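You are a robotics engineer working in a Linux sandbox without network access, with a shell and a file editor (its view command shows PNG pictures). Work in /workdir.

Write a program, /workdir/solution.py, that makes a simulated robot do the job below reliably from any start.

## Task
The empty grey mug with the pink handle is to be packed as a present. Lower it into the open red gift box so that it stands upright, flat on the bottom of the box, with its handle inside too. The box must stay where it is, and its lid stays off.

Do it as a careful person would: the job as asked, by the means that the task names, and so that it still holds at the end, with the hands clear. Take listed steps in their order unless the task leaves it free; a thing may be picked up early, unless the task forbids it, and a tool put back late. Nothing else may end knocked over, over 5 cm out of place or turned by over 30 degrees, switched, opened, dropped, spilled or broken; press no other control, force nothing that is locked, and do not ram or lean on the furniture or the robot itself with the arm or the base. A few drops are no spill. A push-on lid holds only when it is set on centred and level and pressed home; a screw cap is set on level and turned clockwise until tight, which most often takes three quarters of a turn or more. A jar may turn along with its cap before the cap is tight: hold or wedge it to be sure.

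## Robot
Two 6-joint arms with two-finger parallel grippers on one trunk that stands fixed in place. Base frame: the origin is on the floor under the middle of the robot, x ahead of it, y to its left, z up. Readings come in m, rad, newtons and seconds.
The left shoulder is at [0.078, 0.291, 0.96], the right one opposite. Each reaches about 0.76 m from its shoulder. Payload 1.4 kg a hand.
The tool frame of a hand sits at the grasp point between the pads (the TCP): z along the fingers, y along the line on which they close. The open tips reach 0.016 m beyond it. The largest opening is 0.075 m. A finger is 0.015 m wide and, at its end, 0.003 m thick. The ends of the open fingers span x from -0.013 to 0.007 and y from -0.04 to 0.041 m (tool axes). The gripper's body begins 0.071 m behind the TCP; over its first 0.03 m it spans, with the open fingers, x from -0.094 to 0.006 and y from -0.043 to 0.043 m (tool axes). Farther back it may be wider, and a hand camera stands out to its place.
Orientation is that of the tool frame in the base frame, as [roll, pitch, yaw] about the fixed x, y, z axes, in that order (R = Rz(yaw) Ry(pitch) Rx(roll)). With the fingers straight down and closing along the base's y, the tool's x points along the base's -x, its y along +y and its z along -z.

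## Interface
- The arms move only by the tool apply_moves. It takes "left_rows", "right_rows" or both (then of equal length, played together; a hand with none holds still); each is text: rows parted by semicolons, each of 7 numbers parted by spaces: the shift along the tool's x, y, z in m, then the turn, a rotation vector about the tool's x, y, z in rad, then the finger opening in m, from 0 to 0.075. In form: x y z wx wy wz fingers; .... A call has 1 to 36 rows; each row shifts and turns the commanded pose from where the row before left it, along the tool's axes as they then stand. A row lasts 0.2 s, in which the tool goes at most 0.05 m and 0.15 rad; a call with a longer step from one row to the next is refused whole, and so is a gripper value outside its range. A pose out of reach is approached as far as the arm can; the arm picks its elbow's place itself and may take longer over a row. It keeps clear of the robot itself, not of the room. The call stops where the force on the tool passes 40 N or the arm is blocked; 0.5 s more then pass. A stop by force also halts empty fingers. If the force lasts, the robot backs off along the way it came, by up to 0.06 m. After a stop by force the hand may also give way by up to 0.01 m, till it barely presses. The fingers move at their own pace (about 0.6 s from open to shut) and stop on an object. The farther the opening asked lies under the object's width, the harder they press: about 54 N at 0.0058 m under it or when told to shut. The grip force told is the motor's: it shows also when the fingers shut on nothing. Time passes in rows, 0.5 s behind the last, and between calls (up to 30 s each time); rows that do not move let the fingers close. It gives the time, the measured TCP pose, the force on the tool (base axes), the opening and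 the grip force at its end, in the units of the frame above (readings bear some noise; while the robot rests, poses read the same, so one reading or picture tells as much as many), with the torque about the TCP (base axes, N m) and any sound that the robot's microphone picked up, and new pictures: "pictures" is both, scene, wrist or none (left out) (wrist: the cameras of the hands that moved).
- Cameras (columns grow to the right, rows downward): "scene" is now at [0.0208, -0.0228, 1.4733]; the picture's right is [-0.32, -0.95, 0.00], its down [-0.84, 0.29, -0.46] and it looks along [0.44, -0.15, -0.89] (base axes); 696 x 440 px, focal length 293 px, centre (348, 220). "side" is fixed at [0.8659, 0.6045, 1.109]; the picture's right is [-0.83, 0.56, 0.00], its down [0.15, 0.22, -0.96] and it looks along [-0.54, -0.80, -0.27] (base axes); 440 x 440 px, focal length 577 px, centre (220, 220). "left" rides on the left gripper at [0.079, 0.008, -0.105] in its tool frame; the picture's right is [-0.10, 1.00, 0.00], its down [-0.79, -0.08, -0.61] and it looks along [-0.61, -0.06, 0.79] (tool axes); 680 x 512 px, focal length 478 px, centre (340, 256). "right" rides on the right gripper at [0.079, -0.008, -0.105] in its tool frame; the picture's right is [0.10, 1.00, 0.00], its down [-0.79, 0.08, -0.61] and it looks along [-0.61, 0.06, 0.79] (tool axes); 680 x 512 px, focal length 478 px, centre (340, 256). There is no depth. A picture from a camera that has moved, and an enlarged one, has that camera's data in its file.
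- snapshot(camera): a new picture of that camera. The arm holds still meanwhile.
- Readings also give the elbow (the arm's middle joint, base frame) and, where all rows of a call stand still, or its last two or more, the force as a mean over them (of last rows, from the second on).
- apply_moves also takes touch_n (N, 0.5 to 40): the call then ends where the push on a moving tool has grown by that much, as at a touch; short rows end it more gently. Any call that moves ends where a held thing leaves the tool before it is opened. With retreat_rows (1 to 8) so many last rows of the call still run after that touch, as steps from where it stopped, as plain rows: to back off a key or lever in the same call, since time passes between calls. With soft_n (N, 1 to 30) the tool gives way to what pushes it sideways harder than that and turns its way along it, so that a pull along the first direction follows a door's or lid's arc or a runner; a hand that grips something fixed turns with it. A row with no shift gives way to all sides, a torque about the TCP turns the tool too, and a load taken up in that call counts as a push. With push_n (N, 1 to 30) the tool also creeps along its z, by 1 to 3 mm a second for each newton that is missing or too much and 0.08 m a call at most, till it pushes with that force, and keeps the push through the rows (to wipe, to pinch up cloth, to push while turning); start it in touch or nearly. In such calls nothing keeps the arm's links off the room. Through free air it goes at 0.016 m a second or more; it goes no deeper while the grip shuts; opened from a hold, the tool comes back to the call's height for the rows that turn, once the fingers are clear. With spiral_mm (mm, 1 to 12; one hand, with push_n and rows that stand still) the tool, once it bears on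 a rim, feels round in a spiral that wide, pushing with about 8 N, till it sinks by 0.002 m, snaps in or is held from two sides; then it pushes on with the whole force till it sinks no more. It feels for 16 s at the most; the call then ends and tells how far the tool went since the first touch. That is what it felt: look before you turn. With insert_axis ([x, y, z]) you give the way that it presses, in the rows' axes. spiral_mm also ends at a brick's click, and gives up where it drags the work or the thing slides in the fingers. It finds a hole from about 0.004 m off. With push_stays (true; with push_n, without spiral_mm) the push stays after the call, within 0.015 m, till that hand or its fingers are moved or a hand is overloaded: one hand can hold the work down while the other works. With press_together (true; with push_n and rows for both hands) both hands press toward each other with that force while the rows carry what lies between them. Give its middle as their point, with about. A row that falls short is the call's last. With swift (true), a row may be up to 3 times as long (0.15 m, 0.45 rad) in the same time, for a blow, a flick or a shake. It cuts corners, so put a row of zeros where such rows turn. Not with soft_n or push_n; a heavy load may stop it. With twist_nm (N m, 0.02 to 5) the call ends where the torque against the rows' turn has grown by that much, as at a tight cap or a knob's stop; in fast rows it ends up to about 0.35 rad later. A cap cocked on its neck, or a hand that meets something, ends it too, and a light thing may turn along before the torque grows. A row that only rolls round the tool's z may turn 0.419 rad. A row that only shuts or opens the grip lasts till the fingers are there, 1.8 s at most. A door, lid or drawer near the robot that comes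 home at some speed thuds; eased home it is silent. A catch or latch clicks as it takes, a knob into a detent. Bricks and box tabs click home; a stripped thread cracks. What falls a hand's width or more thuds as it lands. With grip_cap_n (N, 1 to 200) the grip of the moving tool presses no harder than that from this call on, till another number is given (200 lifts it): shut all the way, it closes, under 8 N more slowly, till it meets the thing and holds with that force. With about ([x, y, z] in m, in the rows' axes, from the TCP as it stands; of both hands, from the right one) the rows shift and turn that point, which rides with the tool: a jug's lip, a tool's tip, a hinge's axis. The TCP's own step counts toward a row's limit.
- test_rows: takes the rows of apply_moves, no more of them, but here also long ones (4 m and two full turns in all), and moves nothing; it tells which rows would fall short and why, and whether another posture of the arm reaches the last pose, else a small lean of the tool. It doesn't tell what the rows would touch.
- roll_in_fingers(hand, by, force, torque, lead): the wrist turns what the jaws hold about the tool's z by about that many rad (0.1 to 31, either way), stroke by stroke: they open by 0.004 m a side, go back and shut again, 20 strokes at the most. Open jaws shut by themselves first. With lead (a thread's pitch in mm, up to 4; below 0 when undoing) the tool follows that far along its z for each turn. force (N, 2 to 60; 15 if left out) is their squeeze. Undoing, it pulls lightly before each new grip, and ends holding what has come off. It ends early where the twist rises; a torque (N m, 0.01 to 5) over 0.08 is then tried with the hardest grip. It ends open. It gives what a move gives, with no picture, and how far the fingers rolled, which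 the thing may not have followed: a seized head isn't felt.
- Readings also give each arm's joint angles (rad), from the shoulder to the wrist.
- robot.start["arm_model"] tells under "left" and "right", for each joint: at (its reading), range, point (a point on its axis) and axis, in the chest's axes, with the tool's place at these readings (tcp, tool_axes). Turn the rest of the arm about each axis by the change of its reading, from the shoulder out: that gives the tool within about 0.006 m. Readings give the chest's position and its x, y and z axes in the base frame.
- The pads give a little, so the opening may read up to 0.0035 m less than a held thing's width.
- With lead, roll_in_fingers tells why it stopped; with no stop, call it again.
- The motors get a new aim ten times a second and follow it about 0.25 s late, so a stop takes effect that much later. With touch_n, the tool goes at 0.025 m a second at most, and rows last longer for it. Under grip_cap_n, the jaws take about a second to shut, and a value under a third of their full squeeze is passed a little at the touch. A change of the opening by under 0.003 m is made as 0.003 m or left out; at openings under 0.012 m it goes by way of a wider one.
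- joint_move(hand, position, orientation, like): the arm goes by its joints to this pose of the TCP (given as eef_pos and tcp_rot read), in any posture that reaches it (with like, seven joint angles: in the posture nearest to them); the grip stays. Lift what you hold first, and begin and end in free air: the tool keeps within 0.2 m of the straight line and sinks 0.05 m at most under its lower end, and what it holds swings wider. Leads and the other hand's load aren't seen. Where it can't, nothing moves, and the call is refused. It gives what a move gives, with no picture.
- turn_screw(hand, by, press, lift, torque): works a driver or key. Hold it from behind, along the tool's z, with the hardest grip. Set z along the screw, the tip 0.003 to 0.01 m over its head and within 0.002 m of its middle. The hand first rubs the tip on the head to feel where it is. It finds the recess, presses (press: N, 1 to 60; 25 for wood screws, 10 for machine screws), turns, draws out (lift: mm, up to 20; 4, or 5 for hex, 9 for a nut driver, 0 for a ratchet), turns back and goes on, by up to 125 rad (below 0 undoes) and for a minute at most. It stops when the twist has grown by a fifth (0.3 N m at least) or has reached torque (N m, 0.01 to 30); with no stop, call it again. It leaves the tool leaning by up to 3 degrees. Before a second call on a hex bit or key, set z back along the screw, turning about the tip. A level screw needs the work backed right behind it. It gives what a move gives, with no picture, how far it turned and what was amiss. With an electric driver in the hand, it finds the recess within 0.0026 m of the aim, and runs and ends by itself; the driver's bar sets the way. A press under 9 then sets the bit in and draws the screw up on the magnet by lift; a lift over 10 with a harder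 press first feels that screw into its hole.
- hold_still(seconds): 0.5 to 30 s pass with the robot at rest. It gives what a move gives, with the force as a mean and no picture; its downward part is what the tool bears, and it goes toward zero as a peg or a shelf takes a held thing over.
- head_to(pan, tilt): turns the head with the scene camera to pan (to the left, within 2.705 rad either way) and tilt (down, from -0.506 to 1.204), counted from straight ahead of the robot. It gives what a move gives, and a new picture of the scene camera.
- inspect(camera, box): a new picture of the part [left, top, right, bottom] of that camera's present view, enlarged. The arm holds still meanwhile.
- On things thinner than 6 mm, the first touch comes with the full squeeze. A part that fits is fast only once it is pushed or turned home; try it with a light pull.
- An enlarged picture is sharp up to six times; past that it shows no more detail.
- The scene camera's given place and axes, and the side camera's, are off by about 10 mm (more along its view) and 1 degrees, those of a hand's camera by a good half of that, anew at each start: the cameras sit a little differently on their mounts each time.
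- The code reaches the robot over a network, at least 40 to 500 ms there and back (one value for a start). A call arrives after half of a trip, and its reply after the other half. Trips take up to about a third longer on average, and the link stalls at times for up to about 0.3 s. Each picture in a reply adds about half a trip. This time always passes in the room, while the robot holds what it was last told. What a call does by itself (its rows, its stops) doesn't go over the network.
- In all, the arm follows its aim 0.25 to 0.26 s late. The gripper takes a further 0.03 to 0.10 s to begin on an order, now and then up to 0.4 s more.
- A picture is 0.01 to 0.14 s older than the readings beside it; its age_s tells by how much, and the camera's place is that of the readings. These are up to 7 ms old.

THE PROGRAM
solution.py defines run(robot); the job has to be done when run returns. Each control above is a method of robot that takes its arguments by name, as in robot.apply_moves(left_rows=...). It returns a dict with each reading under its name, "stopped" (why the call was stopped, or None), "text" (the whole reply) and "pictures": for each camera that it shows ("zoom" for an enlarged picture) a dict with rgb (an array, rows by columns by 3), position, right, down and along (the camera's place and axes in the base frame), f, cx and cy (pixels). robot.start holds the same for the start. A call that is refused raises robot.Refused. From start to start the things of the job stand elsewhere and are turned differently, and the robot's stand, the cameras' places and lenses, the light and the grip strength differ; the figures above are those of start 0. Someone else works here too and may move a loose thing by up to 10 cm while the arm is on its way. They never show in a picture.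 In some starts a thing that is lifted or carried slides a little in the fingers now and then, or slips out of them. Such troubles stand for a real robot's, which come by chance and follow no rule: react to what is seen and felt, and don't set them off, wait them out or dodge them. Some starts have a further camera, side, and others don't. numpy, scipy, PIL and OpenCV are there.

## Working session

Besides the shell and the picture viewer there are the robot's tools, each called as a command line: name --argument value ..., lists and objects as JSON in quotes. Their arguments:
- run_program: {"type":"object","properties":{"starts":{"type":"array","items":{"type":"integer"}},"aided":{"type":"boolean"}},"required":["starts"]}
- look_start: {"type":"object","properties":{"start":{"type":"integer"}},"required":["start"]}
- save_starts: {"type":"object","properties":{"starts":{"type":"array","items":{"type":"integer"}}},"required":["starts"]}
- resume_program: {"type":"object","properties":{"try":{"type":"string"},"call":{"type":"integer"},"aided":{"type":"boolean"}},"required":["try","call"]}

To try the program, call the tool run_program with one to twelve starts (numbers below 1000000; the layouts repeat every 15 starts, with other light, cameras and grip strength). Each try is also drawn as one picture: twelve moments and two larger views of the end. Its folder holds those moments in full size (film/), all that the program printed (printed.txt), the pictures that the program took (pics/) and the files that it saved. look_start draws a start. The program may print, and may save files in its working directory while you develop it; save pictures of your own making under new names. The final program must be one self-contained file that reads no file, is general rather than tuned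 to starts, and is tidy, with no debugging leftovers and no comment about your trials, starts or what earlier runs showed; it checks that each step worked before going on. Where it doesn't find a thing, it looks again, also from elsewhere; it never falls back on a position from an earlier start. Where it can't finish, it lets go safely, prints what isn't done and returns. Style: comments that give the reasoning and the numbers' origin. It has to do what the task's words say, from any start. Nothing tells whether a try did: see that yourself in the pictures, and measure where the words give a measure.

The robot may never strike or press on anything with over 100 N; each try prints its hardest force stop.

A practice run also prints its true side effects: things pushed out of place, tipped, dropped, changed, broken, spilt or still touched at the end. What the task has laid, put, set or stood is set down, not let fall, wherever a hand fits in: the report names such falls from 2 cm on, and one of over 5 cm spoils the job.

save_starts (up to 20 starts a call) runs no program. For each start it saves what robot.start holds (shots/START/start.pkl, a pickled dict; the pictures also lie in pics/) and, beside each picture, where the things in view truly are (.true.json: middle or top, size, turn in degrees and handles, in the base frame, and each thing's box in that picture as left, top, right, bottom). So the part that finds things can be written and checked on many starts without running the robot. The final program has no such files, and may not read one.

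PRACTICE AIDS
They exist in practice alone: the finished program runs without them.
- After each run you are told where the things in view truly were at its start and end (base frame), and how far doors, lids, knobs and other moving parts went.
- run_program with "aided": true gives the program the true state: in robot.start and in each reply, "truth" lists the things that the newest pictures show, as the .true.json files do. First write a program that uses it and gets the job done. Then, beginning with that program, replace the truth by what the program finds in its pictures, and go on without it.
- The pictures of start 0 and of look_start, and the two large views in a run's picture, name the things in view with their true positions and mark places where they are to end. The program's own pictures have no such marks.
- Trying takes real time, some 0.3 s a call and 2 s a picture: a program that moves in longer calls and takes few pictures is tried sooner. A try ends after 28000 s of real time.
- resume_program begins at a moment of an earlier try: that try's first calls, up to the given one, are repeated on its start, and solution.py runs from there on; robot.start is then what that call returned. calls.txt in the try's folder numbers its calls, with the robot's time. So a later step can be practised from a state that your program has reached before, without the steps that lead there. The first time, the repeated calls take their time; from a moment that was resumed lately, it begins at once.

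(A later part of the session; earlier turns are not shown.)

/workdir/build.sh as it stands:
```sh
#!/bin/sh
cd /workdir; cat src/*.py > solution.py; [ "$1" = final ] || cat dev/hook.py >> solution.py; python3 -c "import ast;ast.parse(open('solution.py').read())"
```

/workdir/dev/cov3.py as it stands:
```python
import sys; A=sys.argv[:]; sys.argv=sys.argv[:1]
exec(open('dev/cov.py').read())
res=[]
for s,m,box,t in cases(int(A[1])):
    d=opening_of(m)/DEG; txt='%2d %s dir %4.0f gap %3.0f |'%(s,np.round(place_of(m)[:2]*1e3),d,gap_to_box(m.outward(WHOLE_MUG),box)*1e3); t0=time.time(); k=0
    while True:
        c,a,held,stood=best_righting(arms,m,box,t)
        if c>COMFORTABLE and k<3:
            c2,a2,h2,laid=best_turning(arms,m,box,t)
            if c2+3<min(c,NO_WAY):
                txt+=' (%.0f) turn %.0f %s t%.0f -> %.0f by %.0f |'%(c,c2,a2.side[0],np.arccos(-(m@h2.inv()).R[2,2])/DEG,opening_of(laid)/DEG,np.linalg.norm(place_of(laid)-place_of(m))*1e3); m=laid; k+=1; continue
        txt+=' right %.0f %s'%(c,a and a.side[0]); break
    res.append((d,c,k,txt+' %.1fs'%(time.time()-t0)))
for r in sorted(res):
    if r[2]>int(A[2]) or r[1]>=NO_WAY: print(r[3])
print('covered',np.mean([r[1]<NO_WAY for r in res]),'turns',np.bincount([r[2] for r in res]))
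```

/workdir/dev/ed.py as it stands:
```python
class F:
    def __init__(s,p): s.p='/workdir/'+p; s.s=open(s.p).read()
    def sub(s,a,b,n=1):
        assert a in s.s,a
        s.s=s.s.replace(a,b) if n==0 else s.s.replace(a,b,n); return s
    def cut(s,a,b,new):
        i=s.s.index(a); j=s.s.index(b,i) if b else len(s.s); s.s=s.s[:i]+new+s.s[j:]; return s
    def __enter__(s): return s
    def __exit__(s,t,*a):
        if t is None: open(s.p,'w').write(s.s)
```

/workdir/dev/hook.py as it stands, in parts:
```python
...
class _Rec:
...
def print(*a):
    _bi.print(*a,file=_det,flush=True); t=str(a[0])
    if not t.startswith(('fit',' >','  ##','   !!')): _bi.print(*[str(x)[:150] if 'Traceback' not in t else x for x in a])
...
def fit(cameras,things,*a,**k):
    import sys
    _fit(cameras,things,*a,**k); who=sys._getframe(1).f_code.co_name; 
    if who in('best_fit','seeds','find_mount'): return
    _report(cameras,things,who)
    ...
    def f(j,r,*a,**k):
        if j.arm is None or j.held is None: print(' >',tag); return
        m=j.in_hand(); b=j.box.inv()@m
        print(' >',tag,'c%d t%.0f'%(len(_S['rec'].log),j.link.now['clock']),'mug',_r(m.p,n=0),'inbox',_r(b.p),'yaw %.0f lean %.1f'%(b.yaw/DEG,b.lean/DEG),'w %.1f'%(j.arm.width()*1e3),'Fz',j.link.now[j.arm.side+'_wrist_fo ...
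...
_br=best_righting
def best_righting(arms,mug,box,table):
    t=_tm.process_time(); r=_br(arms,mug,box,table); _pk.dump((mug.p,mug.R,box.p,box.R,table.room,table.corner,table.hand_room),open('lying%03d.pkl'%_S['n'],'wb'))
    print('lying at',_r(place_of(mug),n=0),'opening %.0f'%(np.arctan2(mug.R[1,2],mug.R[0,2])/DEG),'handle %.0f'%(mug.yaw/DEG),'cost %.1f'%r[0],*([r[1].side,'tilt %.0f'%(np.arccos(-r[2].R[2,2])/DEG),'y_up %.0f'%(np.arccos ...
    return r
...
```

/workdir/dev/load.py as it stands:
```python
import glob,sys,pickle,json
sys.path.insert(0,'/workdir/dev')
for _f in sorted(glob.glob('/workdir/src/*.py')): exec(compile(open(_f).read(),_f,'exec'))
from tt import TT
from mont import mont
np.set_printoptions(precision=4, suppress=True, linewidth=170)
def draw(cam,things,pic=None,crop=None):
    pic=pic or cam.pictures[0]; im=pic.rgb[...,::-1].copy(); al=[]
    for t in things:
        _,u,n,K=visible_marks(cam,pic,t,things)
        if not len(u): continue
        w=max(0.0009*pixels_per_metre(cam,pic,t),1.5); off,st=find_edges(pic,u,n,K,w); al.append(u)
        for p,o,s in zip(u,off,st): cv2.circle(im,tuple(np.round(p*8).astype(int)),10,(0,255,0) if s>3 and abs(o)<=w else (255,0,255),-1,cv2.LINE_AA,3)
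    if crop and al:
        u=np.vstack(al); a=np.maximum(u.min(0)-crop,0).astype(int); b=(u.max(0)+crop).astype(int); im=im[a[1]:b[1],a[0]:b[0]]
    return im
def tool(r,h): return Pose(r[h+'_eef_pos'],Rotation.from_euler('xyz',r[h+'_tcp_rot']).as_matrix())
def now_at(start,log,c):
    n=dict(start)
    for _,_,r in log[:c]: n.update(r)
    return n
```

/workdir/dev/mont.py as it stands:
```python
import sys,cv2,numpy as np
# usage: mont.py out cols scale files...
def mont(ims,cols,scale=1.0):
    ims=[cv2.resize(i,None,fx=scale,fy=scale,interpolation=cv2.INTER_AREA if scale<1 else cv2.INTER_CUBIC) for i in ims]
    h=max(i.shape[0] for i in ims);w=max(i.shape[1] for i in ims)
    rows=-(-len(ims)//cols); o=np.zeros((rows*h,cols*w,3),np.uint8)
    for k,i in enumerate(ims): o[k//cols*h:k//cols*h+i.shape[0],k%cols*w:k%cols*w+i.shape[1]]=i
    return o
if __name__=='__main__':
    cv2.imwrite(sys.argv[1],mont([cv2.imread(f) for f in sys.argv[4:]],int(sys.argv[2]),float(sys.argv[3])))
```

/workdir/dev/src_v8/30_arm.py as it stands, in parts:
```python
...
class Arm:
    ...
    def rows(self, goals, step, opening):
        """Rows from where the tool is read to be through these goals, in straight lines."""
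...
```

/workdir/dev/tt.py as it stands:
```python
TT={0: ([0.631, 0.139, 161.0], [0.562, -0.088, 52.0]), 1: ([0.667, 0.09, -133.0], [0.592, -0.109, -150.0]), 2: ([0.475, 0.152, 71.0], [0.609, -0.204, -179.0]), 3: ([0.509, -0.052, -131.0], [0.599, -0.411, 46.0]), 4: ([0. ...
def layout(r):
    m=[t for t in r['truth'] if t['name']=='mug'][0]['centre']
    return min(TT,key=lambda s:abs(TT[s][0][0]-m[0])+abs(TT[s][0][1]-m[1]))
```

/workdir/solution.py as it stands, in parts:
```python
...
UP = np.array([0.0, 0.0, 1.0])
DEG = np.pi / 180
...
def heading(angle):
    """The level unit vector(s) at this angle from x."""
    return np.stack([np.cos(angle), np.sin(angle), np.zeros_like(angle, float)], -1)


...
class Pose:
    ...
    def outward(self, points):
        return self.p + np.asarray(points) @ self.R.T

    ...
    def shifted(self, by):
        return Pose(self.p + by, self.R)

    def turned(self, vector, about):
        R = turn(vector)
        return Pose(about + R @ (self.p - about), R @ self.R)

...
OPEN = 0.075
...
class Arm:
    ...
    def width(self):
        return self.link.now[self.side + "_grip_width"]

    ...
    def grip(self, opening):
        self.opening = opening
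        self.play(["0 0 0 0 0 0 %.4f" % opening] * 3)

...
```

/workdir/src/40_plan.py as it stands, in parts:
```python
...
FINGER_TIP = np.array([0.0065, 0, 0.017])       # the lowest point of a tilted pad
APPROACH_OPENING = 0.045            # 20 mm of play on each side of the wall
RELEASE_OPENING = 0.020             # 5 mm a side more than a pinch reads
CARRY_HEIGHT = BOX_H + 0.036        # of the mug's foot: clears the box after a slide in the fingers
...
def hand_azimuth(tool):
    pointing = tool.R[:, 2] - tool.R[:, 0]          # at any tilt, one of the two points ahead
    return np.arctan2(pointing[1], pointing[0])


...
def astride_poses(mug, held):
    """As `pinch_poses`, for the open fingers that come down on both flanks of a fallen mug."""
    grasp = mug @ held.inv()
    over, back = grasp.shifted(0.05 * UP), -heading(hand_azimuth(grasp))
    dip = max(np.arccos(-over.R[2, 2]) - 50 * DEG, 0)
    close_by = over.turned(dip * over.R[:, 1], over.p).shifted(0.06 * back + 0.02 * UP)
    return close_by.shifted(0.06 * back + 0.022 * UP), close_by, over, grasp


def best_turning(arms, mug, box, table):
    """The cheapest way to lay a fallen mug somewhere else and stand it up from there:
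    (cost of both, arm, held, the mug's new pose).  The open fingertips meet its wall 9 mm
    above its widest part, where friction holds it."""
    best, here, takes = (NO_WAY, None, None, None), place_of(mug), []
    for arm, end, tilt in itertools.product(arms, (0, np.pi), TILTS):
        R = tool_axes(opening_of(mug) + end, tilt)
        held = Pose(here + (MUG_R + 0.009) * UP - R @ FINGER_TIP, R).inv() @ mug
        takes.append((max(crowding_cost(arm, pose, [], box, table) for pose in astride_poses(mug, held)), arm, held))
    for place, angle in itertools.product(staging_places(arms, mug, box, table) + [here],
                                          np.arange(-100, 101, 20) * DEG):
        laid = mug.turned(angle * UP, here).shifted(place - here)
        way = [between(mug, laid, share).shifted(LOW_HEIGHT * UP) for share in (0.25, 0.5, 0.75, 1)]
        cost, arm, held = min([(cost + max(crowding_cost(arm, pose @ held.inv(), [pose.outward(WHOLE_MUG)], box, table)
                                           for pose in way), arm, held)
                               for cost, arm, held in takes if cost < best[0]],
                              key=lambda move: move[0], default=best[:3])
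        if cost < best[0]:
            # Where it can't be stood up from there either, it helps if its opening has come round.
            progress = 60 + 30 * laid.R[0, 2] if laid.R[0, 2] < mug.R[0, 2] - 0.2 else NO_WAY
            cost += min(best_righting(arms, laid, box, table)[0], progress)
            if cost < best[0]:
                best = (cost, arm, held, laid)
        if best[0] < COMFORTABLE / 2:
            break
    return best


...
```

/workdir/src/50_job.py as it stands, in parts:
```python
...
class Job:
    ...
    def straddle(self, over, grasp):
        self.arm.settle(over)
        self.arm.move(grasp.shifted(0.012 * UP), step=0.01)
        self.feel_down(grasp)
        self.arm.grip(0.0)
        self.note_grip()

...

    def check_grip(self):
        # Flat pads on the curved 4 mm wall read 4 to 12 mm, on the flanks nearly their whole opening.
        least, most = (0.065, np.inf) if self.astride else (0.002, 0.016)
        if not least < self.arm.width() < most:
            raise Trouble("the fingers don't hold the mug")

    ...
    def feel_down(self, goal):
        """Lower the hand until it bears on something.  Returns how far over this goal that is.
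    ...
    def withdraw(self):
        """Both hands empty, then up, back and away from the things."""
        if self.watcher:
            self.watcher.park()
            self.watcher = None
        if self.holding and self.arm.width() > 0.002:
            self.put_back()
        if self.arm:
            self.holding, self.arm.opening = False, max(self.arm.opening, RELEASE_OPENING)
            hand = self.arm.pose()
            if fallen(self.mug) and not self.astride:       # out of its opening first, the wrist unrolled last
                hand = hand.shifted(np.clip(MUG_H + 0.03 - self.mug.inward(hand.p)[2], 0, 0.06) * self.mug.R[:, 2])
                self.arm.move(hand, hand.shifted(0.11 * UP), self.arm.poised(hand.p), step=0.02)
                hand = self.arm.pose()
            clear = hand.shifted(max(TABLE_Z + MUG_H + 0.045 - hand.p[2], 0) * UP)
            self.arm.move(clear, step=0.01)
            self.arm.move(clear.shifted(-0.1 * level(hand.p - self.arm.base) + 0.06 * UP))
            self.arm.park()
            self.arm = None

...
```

```bash
cd /workdir && python3 - <<'E'
import sys; sys.path.insert(0,'dev')
from ed import F
with F('dev/hook.py') as f:
    f.sub("    t=_tm.process_time(); r=_br(arms,mug,box,table);","    import sys\n    if sys._getframe(1).f_code.co_name=='best_turning': return _br(arms,mug,box,table)\n    t=_tm.process_time(); r=_br(arms,mug,box,table);")
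E
grep -v '^lying' runs/038_start59/detail.txt | grep -v 'find_\|fit mount' | head -44 | cut -c1-250
```

```text
fit016 c10 survey | 0.98/169 p[548.9, -234.4, 749.4] y59 l0.0 d[1.8, -6.2, -0.6] | 0.98/164 p[624.6, -29.7, 790.9] y29 l90.0 d[3.4, -6.9, 0.6] | cam[-0.0, 1.0, -14.0] [-0.6, -0.2, 0.0]
 > survey packed False ('mug', [0.66, -0.077, 0.776], 26.0, 89, 0.704)
turning cost 72.9 left tilt 64 to [544.0, 2.0, 750.0] opening -81
fit017 c15 locate_hand | 0.85/87 | cam[-6.0, 7.0, 2.0] [2.1, 2.2, 0.8]
fit018 c17 locate_hand | 0.92/73 | cam[5.0, 4.0, 1.0] [0.4, 0.6, 0.1]
 > approach c17 t132 mug [600.0, 31.0, 878.0] inbox [253.9, 93.8, 128.2] yaw -23 lean 104.0 w 75.0 Fz -0.3 spare 23 TRUE mug [660.0, -77.0] y26 tilt 89 foot -46 box [546.0, -244.0] y149 clear -199
 > straddle c26 t144 mug [625.0, -30.0, 791.0] inbox [214.4, 41.0, 41.5] yaw -30 lean 90.0 w 71.8 Fz 2.4 spare 30 off [-18.2, 32.9, -71.7] TRUE mug [662.0, -77.0] y26 tilt 89 foot -46 box [546.0, -244.0] y149 clear -200
 > lift c27 t146 mug [624.0, -27.0, 797.0] inbox [217.0, 42.7, 47.8] yaw -28 lean 91.1 w 71.5 Fz -6.1 spare 29 TRUE mug [661.0, -73.0] y28 tilt 90 foot -45 box [546.0, -244.0] y149 clear -204
 > carry c30 t150 mug [541.0, 49.0, 825.0] inbox [238.5, 153.1, 75.7] yaw -49 lean 90.1 w 71.5 Fz -3.8 spare 106 off [5.0, -2.1, 9.2] TRUE mug [558.0, -12.0] y6 tilt 87 foot -12 box [546.0, -244.0] y149 clear -197
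 > let_go c46 t169 mug [529.0, 54.0, 826.0] inbox [236.1, 166.1, 76.9] yaw -50 lean 90.1 w 75.0 Fz -2.4 spare 114 TRUE mug [557.0, -9.0] y7 tilt 89 foot -46 box [546.0, -244.0] y149 clear -199
fit034 c57 survey | 1.00/156 p[549.1, -232.6, 749.8] y59 l0.0 d[1.9, -4.4, -0.2] | 1.00/128 p[537.6, 48.2, 790.6] y9 l90.0 d[3.6, -4.0, 0.3] | cam[-0.0, 0.0, -12.0] [-0.4, -0.2, 0.0]
 > survey packed False ('mug', [0.557, -0.009, 0.776], 7.0, 89, 0.704)
turning cost 25.4 left tilt 40 to [545.0, 104.0, 750.0] opening -61
fit035 c62 locate_hand | 0.86/84 | cam[1.0, -7.0, 0.0] [-1.7, 2.2, -0.7]
fit036 c64 locate_hand | 0.94/77 | cam[14.0, 5.0, -2.0] [-0.6, 5.4, 0.1]
 > approach c64 t196 mug [535.0, 112.0, 864.0] inbox [287.9, 190.8, 114.2] yaw -50 lean 89.4 w 75.0 Fz 0.5 spare 66 TRUE mug [557.0, -9.0] y7 tilt 89 foot -46 box [546.0, -244.0] y149 clear -199
   !! 73 apply_moves stopped in row 1 (left hand): the force on the tool passed its limit at 40 N (the readings are from after the stop); the commanded pose is now the measured one ['stops so far: 1, the hardest at 40 N', 'stopped in row 1 (left hand
  ## straddle trouble: the left arm was stopped (stopped in row 1 (left hand): the force on the tool passed its limit at 40 N (the readings are from after the stop); the commanded pose is now the measured one)
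Starting over: the left arm was stopped (stopped in row 1 (left hand): the force on the tool passed its limit at 40 N (the readings are from after the stop); the commanded pose is now the measured one).
fit052 c84 survey | 1.00/158 p[545.8, -231.8, 749.6] y59 l0.0 d[-1.3, -3.6, -0.4] | 0.97/132 p[543.1, 42.9, 790.7] y9 l90.0 d[0.2, -3.2, 0.4] | cam[0.0, 0.0, -9.0] [-0.3, 0.1, 0.0]
 > survey packed False ('mug', [0.565, -0.015, 0.776], 7.0, 89, 0.704)
turning cost 23.6 left tilt 32 to [581.0, 69.0, 750.0] opening -61
fit053 c89 locate_hand | 0.89/92 | cam[-1.0, -0.0, 2.0] [-0.3, -0.2, -1.6]
fit054 c91 locate_hand | 0.94/83 | cam[-1.0, 1.0, 0.0] [0.7, -0.2, -0.1]
 > approach c91 t234 mug [530.0, 105.0, 863.0] inbox [279.5, 187.8, 113.7] yaw -50 lean 90.2 w 75.0 Fz -1.7 spare 62 TRUE mug [565.0, -15.0] y7 tilt 89 foot -46 box [546.0, -244.0] y149 clear -198
 > straddle c102 t247 mug [543.0, 43.0, 791.0] inbox [233.7, 144.5, 41.1] yaw -50 lean 90.0 w 73.9 Fz 4.8 spare 45 off [-7.1, 46.0, -76.5] TRUE mug [564.0, -15.0] y7 tilt 89 foot -46 box [546.0, -244.0] y149 clear -198
 > lift c103 t250 mug [525.0, 53.0, 802.0] inbox [232.9, 164.6, 51.9] yaw -48 lean 93.1 w 73.0 Fz -2.3 spare 38 TRUE mug [545.0, -6.0] y9 tilt 90 foot -44 box [546.0, -244.0] y149 clear -197
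 > carry c105 t253 mug [550.0, 110.0, 803.0] inbox [294.8, 173.8, 53.7] yaw -30 lean 90.7 w 72.8 Fz -2.9 spare 65 off [-7.0, -1.9, -12.4] TRUE mug [584.0, 68.0] y25 tilt 88 foot -40 box [546.0, -244.0] y149 clear -284
 > let_go c112 t262 mug [562.0, 109.0, 847.0] inbox [300.3, 162.5, 97.2] yaw -30 lean 89.6 w 75.0 Fz -2.7 spare 51 TRUE mug [594.0, 70.0] y27 tilt 89 foot -46 box [546.0, -244.0] y149 clear -291
fit070 c123 survey | 0.98/124 p[549.4, -233.8, 749.7] y59 l0.0 d[2.4, -5.6, -0.3] | 0.99/92 p[559.5, 115.2, 790.7] y29 l90.0 d[4.5, -5.4, 0.4] | cam[-0.0, 0.0, -13.0] [-0.5, -0.2, 0.0]
 > survey packed False ('mug', [0.594, 0.07, 0.776], 27.0, 89, 0.704)
fit071 c128 locate_hand | 0.94/135 | cam[1.0, -1.0, 1.0] [3.4, 1.6, 0.0]
fit072 c130 locate_hand | 0.97/120 | cam[1.0, 0.0, 5.0] [-0.3, 0.8, -0.3]
 > approach c130 t287 mug [540.0, 37.0, 849.0] inbox [226.8, 148.6, 99.3] yaw -15 lean 97.3 w 45.0 Fz 2.4 spare 37 TRUE mug [594.0, 70.0] y27 tilt 89 foot -46 box [546.0, -244.0] y149 clear -291
 > pinch c139 t298 mug [559.0, 115.0, 791.0] inbox [303.8, 172.0, 41.0] yaw -30 lean 90.0 w 7.4 Fz -0.5 spare 45 off [-86.6, 105.6, -27.6] TRUE mug [601.0, 78.0] y20 tilt 88 foot -44 box [546.0, -244.0] y149 clear -301
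 > lift c140 t300 mug [563.0, 113.0, 809.0] inbox [303.9, 168.1, 59.8] yaw -31 lean 87.9 w 6.7 Fz -4.5 spare 46 TRUE mug [607.0, 74.0] y15 tilt 83 foot -29 box [546.0, -244.0] y149 clear -299
 > carry c142 t302 mug [562.0, 113.0, 849.0] inbox [303.4, 169.2, 99.3] yaw -31 lean 88.8 w 6.7 Fz -3.7 spare 44 off [2.1, -1.8, 8.3] TRUE mug [604.0, 75.0] y16 tilt 83 foot 9 box [546.0, -244.0] y149 clear -299
 > let_go c157 t326 mug [549.0, -52.0, 791.0] inbox [155.9, 94.2, 41.5] yaw -28 lean 1.4 w 20.3 Fz -3.2 spare 176 TRUE mug [594.0, -23.0] y20 tilt 0 foot 0 box [546.0, -244.0] y149 clear -210
fit076 c163 survey | 0.99/135 p[545.1, -236.3, 749.6] y59 l0.0 d[-2.0, -8.0, -0.4] | 0.96/226 p[573.1, -23.2, 750.5] y40 l0.0 d[-0.4, -9.1, 0.5] | cam[0.0, 1.0, -14.0] [-0.8, 0.1, 0.1]
 > survey packed False ('mug', [0.594, -0.023, 0.8], 20.0, 0, 0.75)
 > plan cost 3.1 right side 1 tilt 48 swing -0 handle 12 play 12.9
fit077 c167 locate_hand | 0.98/128 | cam[1.0, 1.0, 5.0] [1.3, -2.6, 0.2]
fit078 c169 locate_hand | 0.94/121 | cam[-4.0, 4.0, -1.0] [-0.1, -0.2, -1.2]
 > approach c169 t344 mug [557.0, -55.0, 794.0] inbox [161.0, 83.2, 44.1] yaw -20 lean 3.5 w 45.0 Fz -0.4 spare 85 TRUE mug [594.0, -23.0] y20 tilt 0 foot 0 box [546.0, -244.0] y149 clear -210
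```

View /workdir/runs/038_start59/film.png

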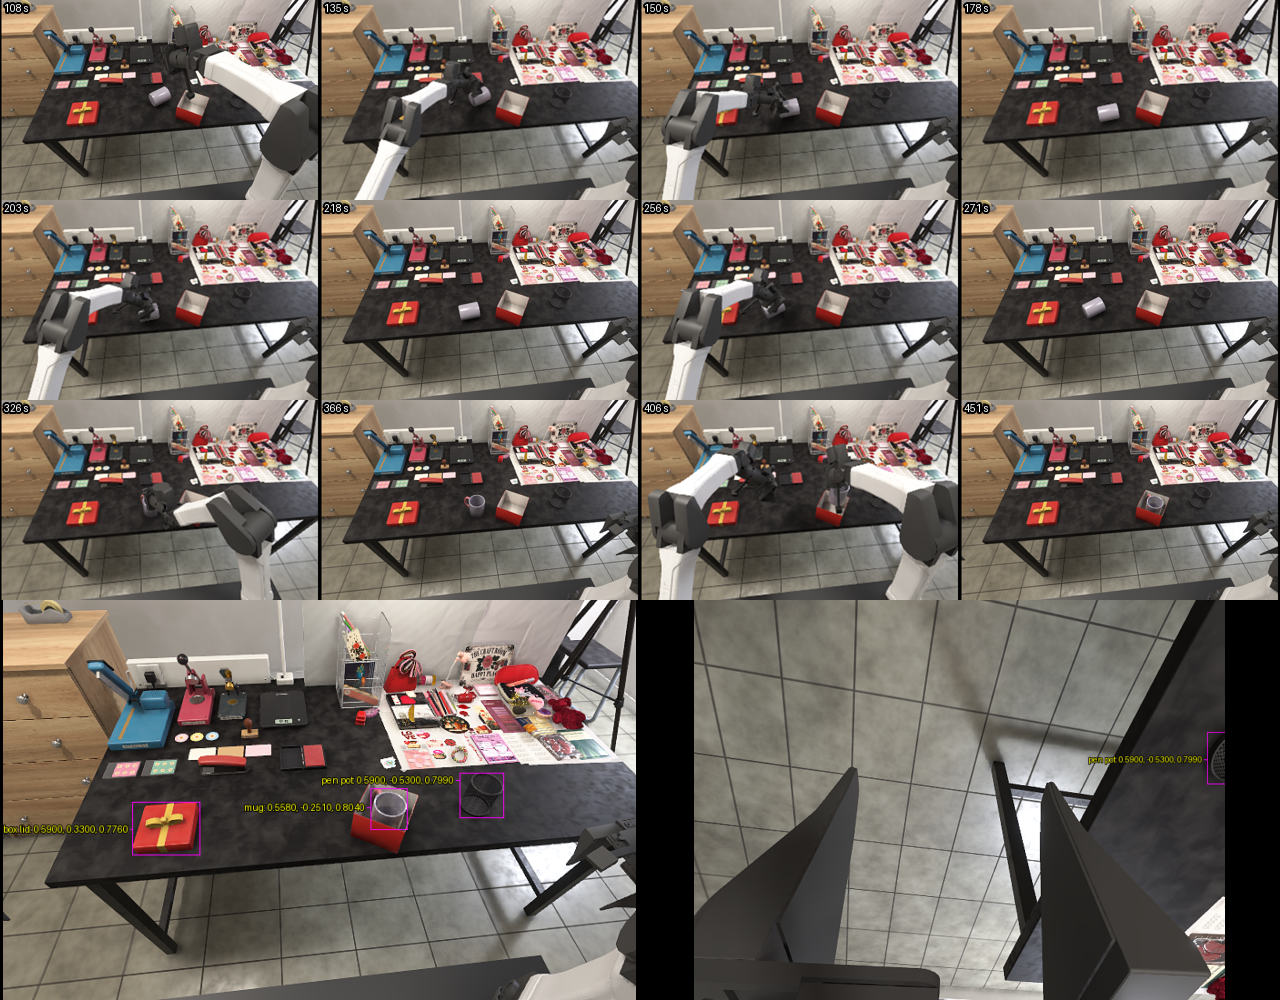

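```bash
cd /workdir && cat > dev/calls.py <<'E'
exec(open('dev/load.py').read())
start,log=pickle.load(open('runs/'+sys.argv[1]+'/log.pkl','rb'))
for c in range(int(sys.argv[2]),int(sys.argv[3])+1):
    n,k,r=log[c-1]
    if n!='apply_moves': print(c,n); continue
    h='left' if 'left_rows' in k else 'right'; rows=np.array([[float(v) for v in x.split()] for x in k[h+'_rows'].split(';')])
    T=[t for t in r.get('truth') or [] if t['name']=='mug' and 'centre' in t]
    print(c,h[0],len(rows),'%.0f'%(rows[-1,6]*1e3),np.round(np.array(r[h+'_eef_pos'])*1e3,1),'F',r[h+'_wrist_force'],'w %.1f'%(r[h+'_grip_width']*1e3),r[h+'_finger_force'],T and (T[0]['centre'],T[0]['yaw'],T[0]['tilt']),(r['stopped'] or '')[:70])
E
python3 dev/calls.py 038_start59 64 75; python3 dev/mont.py /tmp/m.png 3 0.65 runs/038_start59/fit035* runs/038_start59/fit036* runs/038_start59/fit054* runs/038_start59/fit018* runs/038_start59/fit071* runs/038_start59/fit072*
```

```text
64 snapshot
65 l 7 75 [533.5  -6.7 876.2] F [3.0, -0.8, 1.0] w 75.0 0.0 ([0.557, -0.009, 0.776], 7.0, 89) 
66 l 1 75 [531.9  -6.8 872.1] F [-6.4, 3.8, 0.6] w 75.0 0.0 ([0.557, -0.009, 0.776], 7.0, 89) 
67 l 4 75 [531.4  -7.7 835. ] F [-2.3, 2.2, 3.1] w 75.0 0.0 ([0.557, -0.009, 0.776], 7.0, 89) 
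68 l 1 75 [534.4  -7.7 829.4] F [4.1, -0.8, 1.9] w 75.0 0.1 ([0.557, -0.009, 0.776], 7.0, 89) 
69 l 2 75 [534.1  -9.  828.8] F [2.9, -1.7, 1.6] w 75.0 0.0 ([0.557, -0.009, 0.776], 7.0, 89) 
70 l 2 75 [534.5  -8.7 827.4] F [-0.7, 0.3, 1.3] w 75.0 0.0 ([0.556, -0.009, 0.776], 7.0, 89) 
71 l 2 75 [534.7  -7.6 827.2] F [-0.9, 0.9, 2.1] w 75.0 0.1 ([0.556, -0.009, 0.776], 7.0, 89) 
72 l 2 75 [534.2  -8.4 826.8] F [-3.3, 0.8, 3.9] w 75.0 0.0 ([0.557, -0.009, 0.776], 7.0, 89) 
73 l 3 0 [542.2 -16.7 846.9] F [2.8, -1.7, 3.0] w 30.9 0.2 ([0.564, -0.015, 0.776], 7.0, 89) stopped in row 1 (left hand): the force on the tool passed its limit a
74 l 6 20 [535.5 -13.5 880.6] F [-0.4, -0.1, -2.7] w 19.7 0.1 ([0.565, -0.015, 0.776], 7.0, 89) 
75 l 4 20 [458.   32.2 966.3] F [6.1, -3.3, 1.2] w 19.7 0.0 ([0.565, -0.015, 0.776], 7.0, 89) 
```

View /tmp/m.png

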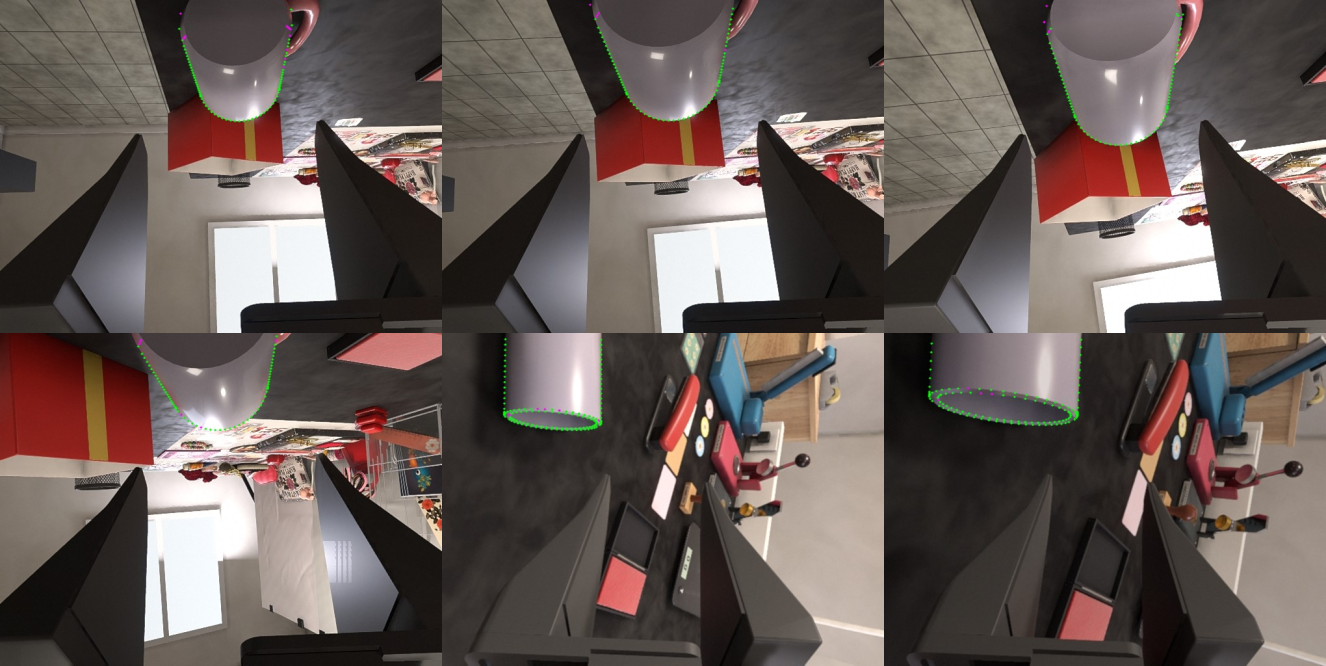

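```bash
cd /workdir && cat > /tmp/e.py <<'E'
import sys; sys.path.insert(0,'dev')
from ed import F
with F('src/40_plan.py') as f:
    f.cut("    over, back = grasp.shifted(0.05 * UP)","def best_turning",'''    over, back = grasp.shifted(0.028 * UP), -heading(hand_azimuth(grasp))
    # The camera has all of the mug in view from 10 cm back, with the hand tilted by 30 degrees at most.
    dip = max(np.arccos(-over.R[2, 2]) - 30 * DEG, 0)
    close_by = over.turned(dip * over.R[:, 1], over.outward(FINGER_TIP)).shifted(0.1 * back)
    return close_by.shifted(0.04 * back + 0.05 * UP), close_by, over, grasp


''')
    f.sub('''RELEASE_OPENING = 0.020 ''','''ASTRIDE_OPENING = 0.068             # 6 mm under the flanks' width: shut farther, the fingers could ride up
RELEASE_OPENING = 0.020 ''')
with F('src/50_job.py') as f:
    f.sub('''        self.feel_down(grasp)
        self.arm.grip(0.0)''','''        self.feel_down(grasp)
        self.arm.grip(ASTRIDE_OPENING)''')
    f.sub("least, most = (0.065, np.inf) if","least, most = (ASTRIDE_OPENING + 0.001, np.inf) if")
    f.sub('''        # Flat pads on the curved 4 mm wall read 4 to 12 mm, on the flanks nearly their whole opening.
''','''        # Flat pads on the curved 4 mm wall read 4 to 12 mm.
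''')
    f.sub('''    def check_grip(self):
        # Flat pads on the curved 4 mm wall read 4 to 12 mm.
        least, most = (ASTRIDE_OPENING + 0.001, np.inf) if self.astride else (0.002, 0.016)
        if not least < self.arm.width() < most:
            raise''','''    def gripping(self):
        """Does something keep the fingers apart?"""
        return self.arm.width() > self.arm.opening + 0.0015

    def check_grip(self):
        # Flat pads on the curved 4 mm wall read 4 to 12 mm.
        if not self.gripping() or self.arm.width() > 0.016 and not self.astride:
            raise''')
    f.sub("if self.holding and self.arm.width() > 0.002:","if self.holding and self.gripping():")
    f.sub("self.holding, self.arm.opening = False, max(self.arm.opening, RELEASE_OPENING)","self.holding, self.arm.opening = False, OPEN if self.astride else max(self.arm.opening, RELEASE_OPENING)")
E
python3 /tmp/e.py; python3 dev/cov3.py 4 9 | tail -16; ./build.sh; cat dev/x_lay.py >> solution.py
```

```text
11 [578. 144.] dir -118 gap  57 | right 1000 None 0.2s
12 [628.  -5.] dir  -94 gap  52 | right 1000 None 0.2s
12 [581.  16.] dir  -88 gap  77 | right 1000 None 0.2s
10 [672. 136.] dir  -74 gap  90 | right 1000 None 0.1s
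 1 [646. 133.] dir  -64 gap  76 | right 1000 None 2.2s
 5 [623.  96.] dir  -56 gap 101 | (1000) turn 68 l t44 -> -76 by 54 | right 1000 None 7.7s
 5 [620.  23.] dir  -43 gap  26 | (1000) turn 64 l t60 -> -83 by 34 | right 1000 None 3.9s
 1 [681.  96.] dir  -39 gap  44 | (1000) turn 74 l t52 -> -79 by 76 | right 1000 None 3.1s
14 [679. -71.] dir  -27 gap 103 | right 1000 None 0.1s
13 [612.  39.] dir  -12 gap  84 | (1000) turn 69 l t52 -> -72 by 54 | (1000) turn 70 l t64 -> -92 by 45 | right 1000 None 8.2s
12 [632. -36.] dir   32 gap  14 | right 1000 None 0.1s
 1 [695. 146.] dir   68 gap  92 | right 1000 None 0.1s
11 [563. 101.] dir   71 gap  17 | right 1000 None 0.1s
 6 [536. 184.] dir   77 gap 202 | right 1000 None 0.1s
13 [591. 110.] dir   93 gap 129 | right 1000 None 0.2s
covered 0.75 turns [36 19  4  1]
```

run_program --starts '[120,121,122,123,124,125,126,127]' --aided true

```text
start 120: the program ran to its end; ended at 233 s after 185 calls; force stops 0; side effects: mug tipped; picture: runs/039_start120/film.png
truly, at the start (base frame, m): mug middle [0.631, 0.139, 0.8], turned 161.0 degrees; gift box top [0.562, -0.088, 0.754], turned 52.0 degrees; box lid middle [0.59, 0.33, 0.776], turned -90.0 degrees; gift box middle [0.562, -0.088, 0.798], turned 52.0 degrees; pen pot middle [0.59, -0.356, 0.799], turned -90.0 degrees
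truly, at the end (base frame, m): mug middle [0.519, 0.114, 0.776], turned 179.0 degrees; gift box top [0.562, -0.088, 0.754], turned 52.0 degrees; box lid middle [0.59, 0.33, 0.776], turned -90.0 degrees; pen pot middle [0.59, -0.356, 0.799], turned -90.0 degrees
truly, parts that move: stapler arm turns from 0 (shut) to 9 (open) degrees: -0 at the start, -0 to -0 on the way, -0 at the end; ink pad lid turns from 0 (shut) to 180 (open) degrees: 180 at the start, 180 to 180 on the way, 180 at the end; kitchen scale tare button slides from 0 (shut) to 2 (open) mm: -0 at the start, -0 to -0 on the way, -0 at the end
laid towards -105
harness: I can't find the mug standing, or lying on the table
harness: the fingers don't hold the mug
HARNESS ENDS at call 95
lying at [569.0, 186.0, 750.0] opening -12 handle -102 cost 1000.0 0s
turning cost 59.0 left tilt 32 to [524.0, 111.0, 750.0] opening -92
lying at [506.0, 120.0, 750.0] opening 89 handle 179 cost 1000.0 0s
turning cost 1000.0
Starting over: the mug lies where neither arm can stand it up.
lying at [506.0, 120.0, 750.0] opening 89 handle 179 cost 1000.0 0s
turning cost 1000.0
Starting over: the mug lies where neither arm can stand it up.
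lying at [506.0, 120.0, 750.0] opening 89 handle 179 cost 1000.0 0s
turning cost 1000.0
Not done: the mug is not packed (the mug lies where neither arm can stand it up).
calls 185 cpu 33

start 121: the program ran to its end; ended at 189 s after 157 calls; force stops 0; side effects: mug tipped; picture: runs/039_start121/film.png
truly, at the start (base frame, m): mug middle [0.667, 0.09, 0.8], turned -133.0 degrees; gift box top [0.592, -0.109, 0.754], turned -150.0 degrees; box lid middle [0.64, 0.28, 0.776], turned -90.0 degrees; gift box middle [0.592, -0.109, 0.798], turned -150.0 degrees
truly, at the end (base frame, m): mug middle [0.601, 0.117, 0.776], turned -79.0 degrees; gift box top [0.592, -0.109, 0.754], turned -150.0 degrees
truly, parts that move: stapler arm turns from 0 (shut) to 9 (open) degrees: -0 at the start, -0 to -0 on the way, -0 at the end; ink pad lid turns from 0 (shut) to 180 (open) degrees: 180 at the start, 180 to 180 on the way, 180 at the end
laid towards -135
HARNESS ENDS at call 34
lying at [630.0, 110.0, 750.0] opening 29 handle -61 cost 1000.0 0s
turning cost 72.9 left tilt 48 to [600.0, 95.0, 750.0] opening -71
Starting over: the fingers don't hold the mug.
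lying at [625.0, 115.0, 750.0] opening 23 handle -67 cost 1000.0 0s
turning cost 67.2 left tilt 52 to [595.0, 85.0, 750.0] opening -77
Starting over: the fingers don't hold the mug.
lying at [618.0, 126.0, 750.0] opening 15 handle -75 cost 1000.0 0s
turning cost 72.9 left tilt 52 to [618.0, 126.0, 750.0] opening -65
Starting over: the left arm was stopped (stopped in row 1 (left hand): the held thing left the tool; the commanded pose is now the measured one).
lying at [596.0, 139.0, 750.0] opening 15 handle -75 cost 1000.0 0s
Starting over: the mug lies where neither arm can stand it up.
lying at [597.0, 139.0, 750.0] opening 15 handle -75 cost 1000.0 0s
Starting over: the mug lies where neither arm can stand it up.
lying at [597.0, 138.0, 750.0] opening 15 handle -75 cost 1000.0 0s
Not done: the mug is not packed (the mug lies where neither arm can stand it up).
calls 157 cpu 27

start 122: the program ran to its end; ended at 200 s after 247 calls; force stops 0; side effects: mug tipped; picture: runs/039_start122/film.png
truly, at the start (base frame, m): mug middle [0.475, 0.152, 0.8], turned 71.0 degrees; box lid middle [0.54, 0.33, 0.776], turned -90.0 degrees; gift box middle [0.609, -0.204, 0.798], turned -179.0 degrees
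truly, at the end (base frame, m): mug middle [0.498, 0.236, 0.802], turned 58.0 degrees; pen pot middle [0.54, -0.501, 0.799], turned -90.0 degrees
truly, parts that move: stapler arm turns from 0 (shut) to 9 (open) degrees: -0 at the start, -0 to -0 on the way, -0 at the end; ink pad lid turns from 0 (shut) to 180 (open) degrees: 180 at the start, 180 to 180 on the way, 180 at the end
laid towards -75
laid towards -90
harness: I can't find the mug standing, or lying on the table
harness: I can't find the mug standing, or lying on the table
HARNESS ENDS at call 125
Starting over: I can't find the mug standing, or lying on the table.
Starting over: I can't find the mug standing, or lying on the table.
Not done: the mug is not packed (I can't find the mug standing, or lying on the table).
calls 247 cpu 59

start 123: the program ran to its end; ended at 273 s after 165 calls; force stops 0; side effects: none; picture: runs/039_start123/film.png
truly, at the start (base frame, m): mug middle [0.509, -0.052, 0.8], turned -131.0 degrees; box lid middle [0.59, 0.28, 0.776], turned -90.0 degrees; gift box middle [0.599, -0.411, 0.798], turned 46.0 degrees
truly, at the end (base frame, m): mug middle [0.599, -0.408, 0.804], turned 158.0 degrees; pen pot middle [0.59, -0.571, 0.799], turned -90.0 degrees; gift box middle [0.599, -0.411, 0.799], turned 46.0 degrees; box lid middle [0.59, 0.28, 0.776], turned -90.0 degrees
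truly, parts that move: ink pad lid turns from 0 (shut) to 180 (open) degrees: 180 at the start, 180 to 180 on the way, 180 at the end; stapler arm turns from 0 (shut) to 9 (open) degrees: -0 at the start, -0 to -0 on the way, -0 at the end; kitchen scale tare button slides from 0 (shut) to 2 (open) mm: -0 at the start, -0 to -0 on the way, -0 at the end
laid towards -75
laid towards 105
laid towards -105
laid towards -105
HARNESS ENDS at call 95
Done: the mug stands in the box, handle inside, and the hands are clear.
calls 165 cpu 12

start 124: the program ran to its end; ended at 63 s after 68 calls; force stops 0; side effects: mug tipped; picture: runs/039_start124/film.png
truly, at the start (base frame, m): mug middle [0.634, 0.052, 0.8], turned -112.0 degrees; gift box middle [0.653, -0.156, 0.798], turned -41.0 degrees; box lid middle [0.64, 0.38, 0.776], turned -90.0 degrees; pen pot middle [0.701, -0.35, 0.799], turned -90.0 degrees
truly, at the end (base frame, m): mug middle [0.726, -0.016, 0.788], turned -140.0 degrees
truly, parts that move: stapler arm turns from 0 (shut) to 9 (open) degrees: -0 at the start, -0 to -0 on the way, -0 at the end; ink pad lid turns from 0 (shut) to 180 (open) degrees: 180 at the start, 180 to 180 on the way, 180 at the end
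laid towards 60
HARNESS ENDS at call 39
lying at [720.0, -3.0, 750.0] opening -50 handle -140 cost 1000.0 0s
turning cost 1000.0
Starting over: the mug lies where neither arm can stand it up.
lying at [719.0, -2.0, 750.0] opening -50 handle -140 cost 1000.0 0s
turning cost 1000.0
Starting over: the mug lies where neither arm can stand it up.
lying at [719.0, -2.0, 750.0] opening -50 handle -140 cost 1000.0 0s
turning cost 1000.0
Not done: the mug is not packed (the mug lies where neither arm can stand it up).
calls 68 cpu 10

start 125: the program ran to its end; ended at 164 s after 122 calls; force stops 0; side effects: mug tipped; picture: runs/039_start125/film.png
truly, at the start (base frame, m): mug middle [0.617, 0.091, 0.8], turned 33.0 degrees; gift box top [0.643, -0.128, 0.754], turned -88.0 degrees; box lid middle [0.64, 0.33, 0.776], turned -90.0 degrees; gift box middle [0.643, -0.128, 0.798], turned -88.0 degrees
truly, at the end (base frame, m): mug middle [0.592, 0.085, 0.787], turned 0.0 degrees; gift box top [0.643, -0.128, 0.754], turned -88.0 degrees
truly, parts that move: stapler arm turns from 0 (shut) to 9 (open) degrees: -0 at the start, -0 to -0 on the way, -0 at the end; ink pad lid turns from 0 (shut) to 180 (open) degrees: 180 at the start, 180 to 180 on the way, 180 at the end
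laid towards 90
laid towards 105
harness turned it
HARNESS ENDS at call 93
lying at [578.0, 87.0, 750.0] opening 89 handle -1 cost 1000.0 0s
turning cost 1000.0
Starting over: the mug lies where neither arm can stand it up.
lying at [580.0, 87.0, 750.0] opening 89 handle -1 cost 1000.0 0s
turning cost 1000.0
Starting over: the mug lies where neither arm can stand it up.
lying at [580.0, 87.0, 750.0] opening 89 handle -1 cost 1000.0 0s
turning cost 1000.0
Not done: the mug is not packed (the mug lies where neither arm can stand it up).
calls 122 cpu 13

start 126: the program ran to its end; ended at 203 s after 149 calls; force stops 0; side effects: none; picture: runs/039_start126/film.png
truly, at the start (base frame, m): mug middle [0.632, 0.111, 0.8], turned -91.0 degrees; gift box middle [0.581, -0.166, 0.798], turned 164.0 degrees; box lid middle [0.59, 0.38, 0.776], turned -90.0 degrees; pen pot middle [0.634, -0.35, 0.799], turned -90.0 degrees
truly, at the end (base frame, m): mug middle [0.584, -0.174, 0.804], turned -79.0 degrees; box lid middle [0.59, 0.38, 0.776], turned -90.0 degrees
truly, parts that move: stapler arm turns from 0 (shut) to 9 (open) degrees: -0 at the start, -0 to -0 on the way, -0 at the end; ink pad lid turns from 0 (shut) to 180 (open) degrees: 180 at the start, 180 to 180 on the way, 180 at the end; kitchen scale tare button slides from 0 (shut) to 2 (open) mm: -0 at the start, -0 to -0 on the way, -0 at the end
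laid towards -105
HARNESS ENDS at call 34
lying at [609.0, 73.0, 750.0] opening -122 handle -32 cost 14.6 left tilt 64 y_up 8 to [549.0, 28.0, 750.0] 0s
turning cost 1000.0
Done: the mug stands in the box, handle inside, and the hands are clear.
calls 149 cpu 11

start 127: the program ran to its end; ended at 272 s after 214 calls; force stops 0; side effects: none; picture: runs/039_start127/film.png
truly, at the start (base frame, m): mug middle [0.477, 0.16, 0.8], turned 153.0 degrees; box lid middle [0.54, 0.38, 0.776], turned -90.0 degrees; gift box middle [0.529, -0.164, 0.798], turned 121.0 degrees; pen pot middle [0.54, -0.319, 0.799], turned -90.0 degrees
truly, at the end (base frame, m): mug middle [0.529, -0.158, 0.804], turned 145.0 degrees; box lid middle [0.54, 0.38, 0.776], turned -90.0 degrees; pen pot middle [0.54, -0.319, 0.799], turned -90.0 degrees
truly, parts that move: stapler arm turns from 0 (shut) to 9 (open) degrees: -0 at the start, -0 to -0 on the way, -0 at the end; ink pad lid turns from 0 (shut) to 180 (open) degrees: 180 at the start, 180 to 180 on the way, 180 at the end
laid towards -90
harness: the left arm was stopped (stopped in row 2 (left hand): the held thing left the tool; the commanded pose is now the measured one)
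HARNESS ENDS at call 53
lying at [492.0, 72.0, 750.0] opening -96 handle 174 cost 1000.0 0s
turning cost 5.2 right tilt 36 to [492.0, 27.0, 750.0] opening -136
lying at [458.0, 10.0, 750.0] opening -135 handle 135 cost 4.2 left tilt 52 y_up 16 to [473.0, 25.0, 750.0] 0s
Done: the mug stands in the box, handle inside, and the hands are clear.
calls 214 cpu 19
```

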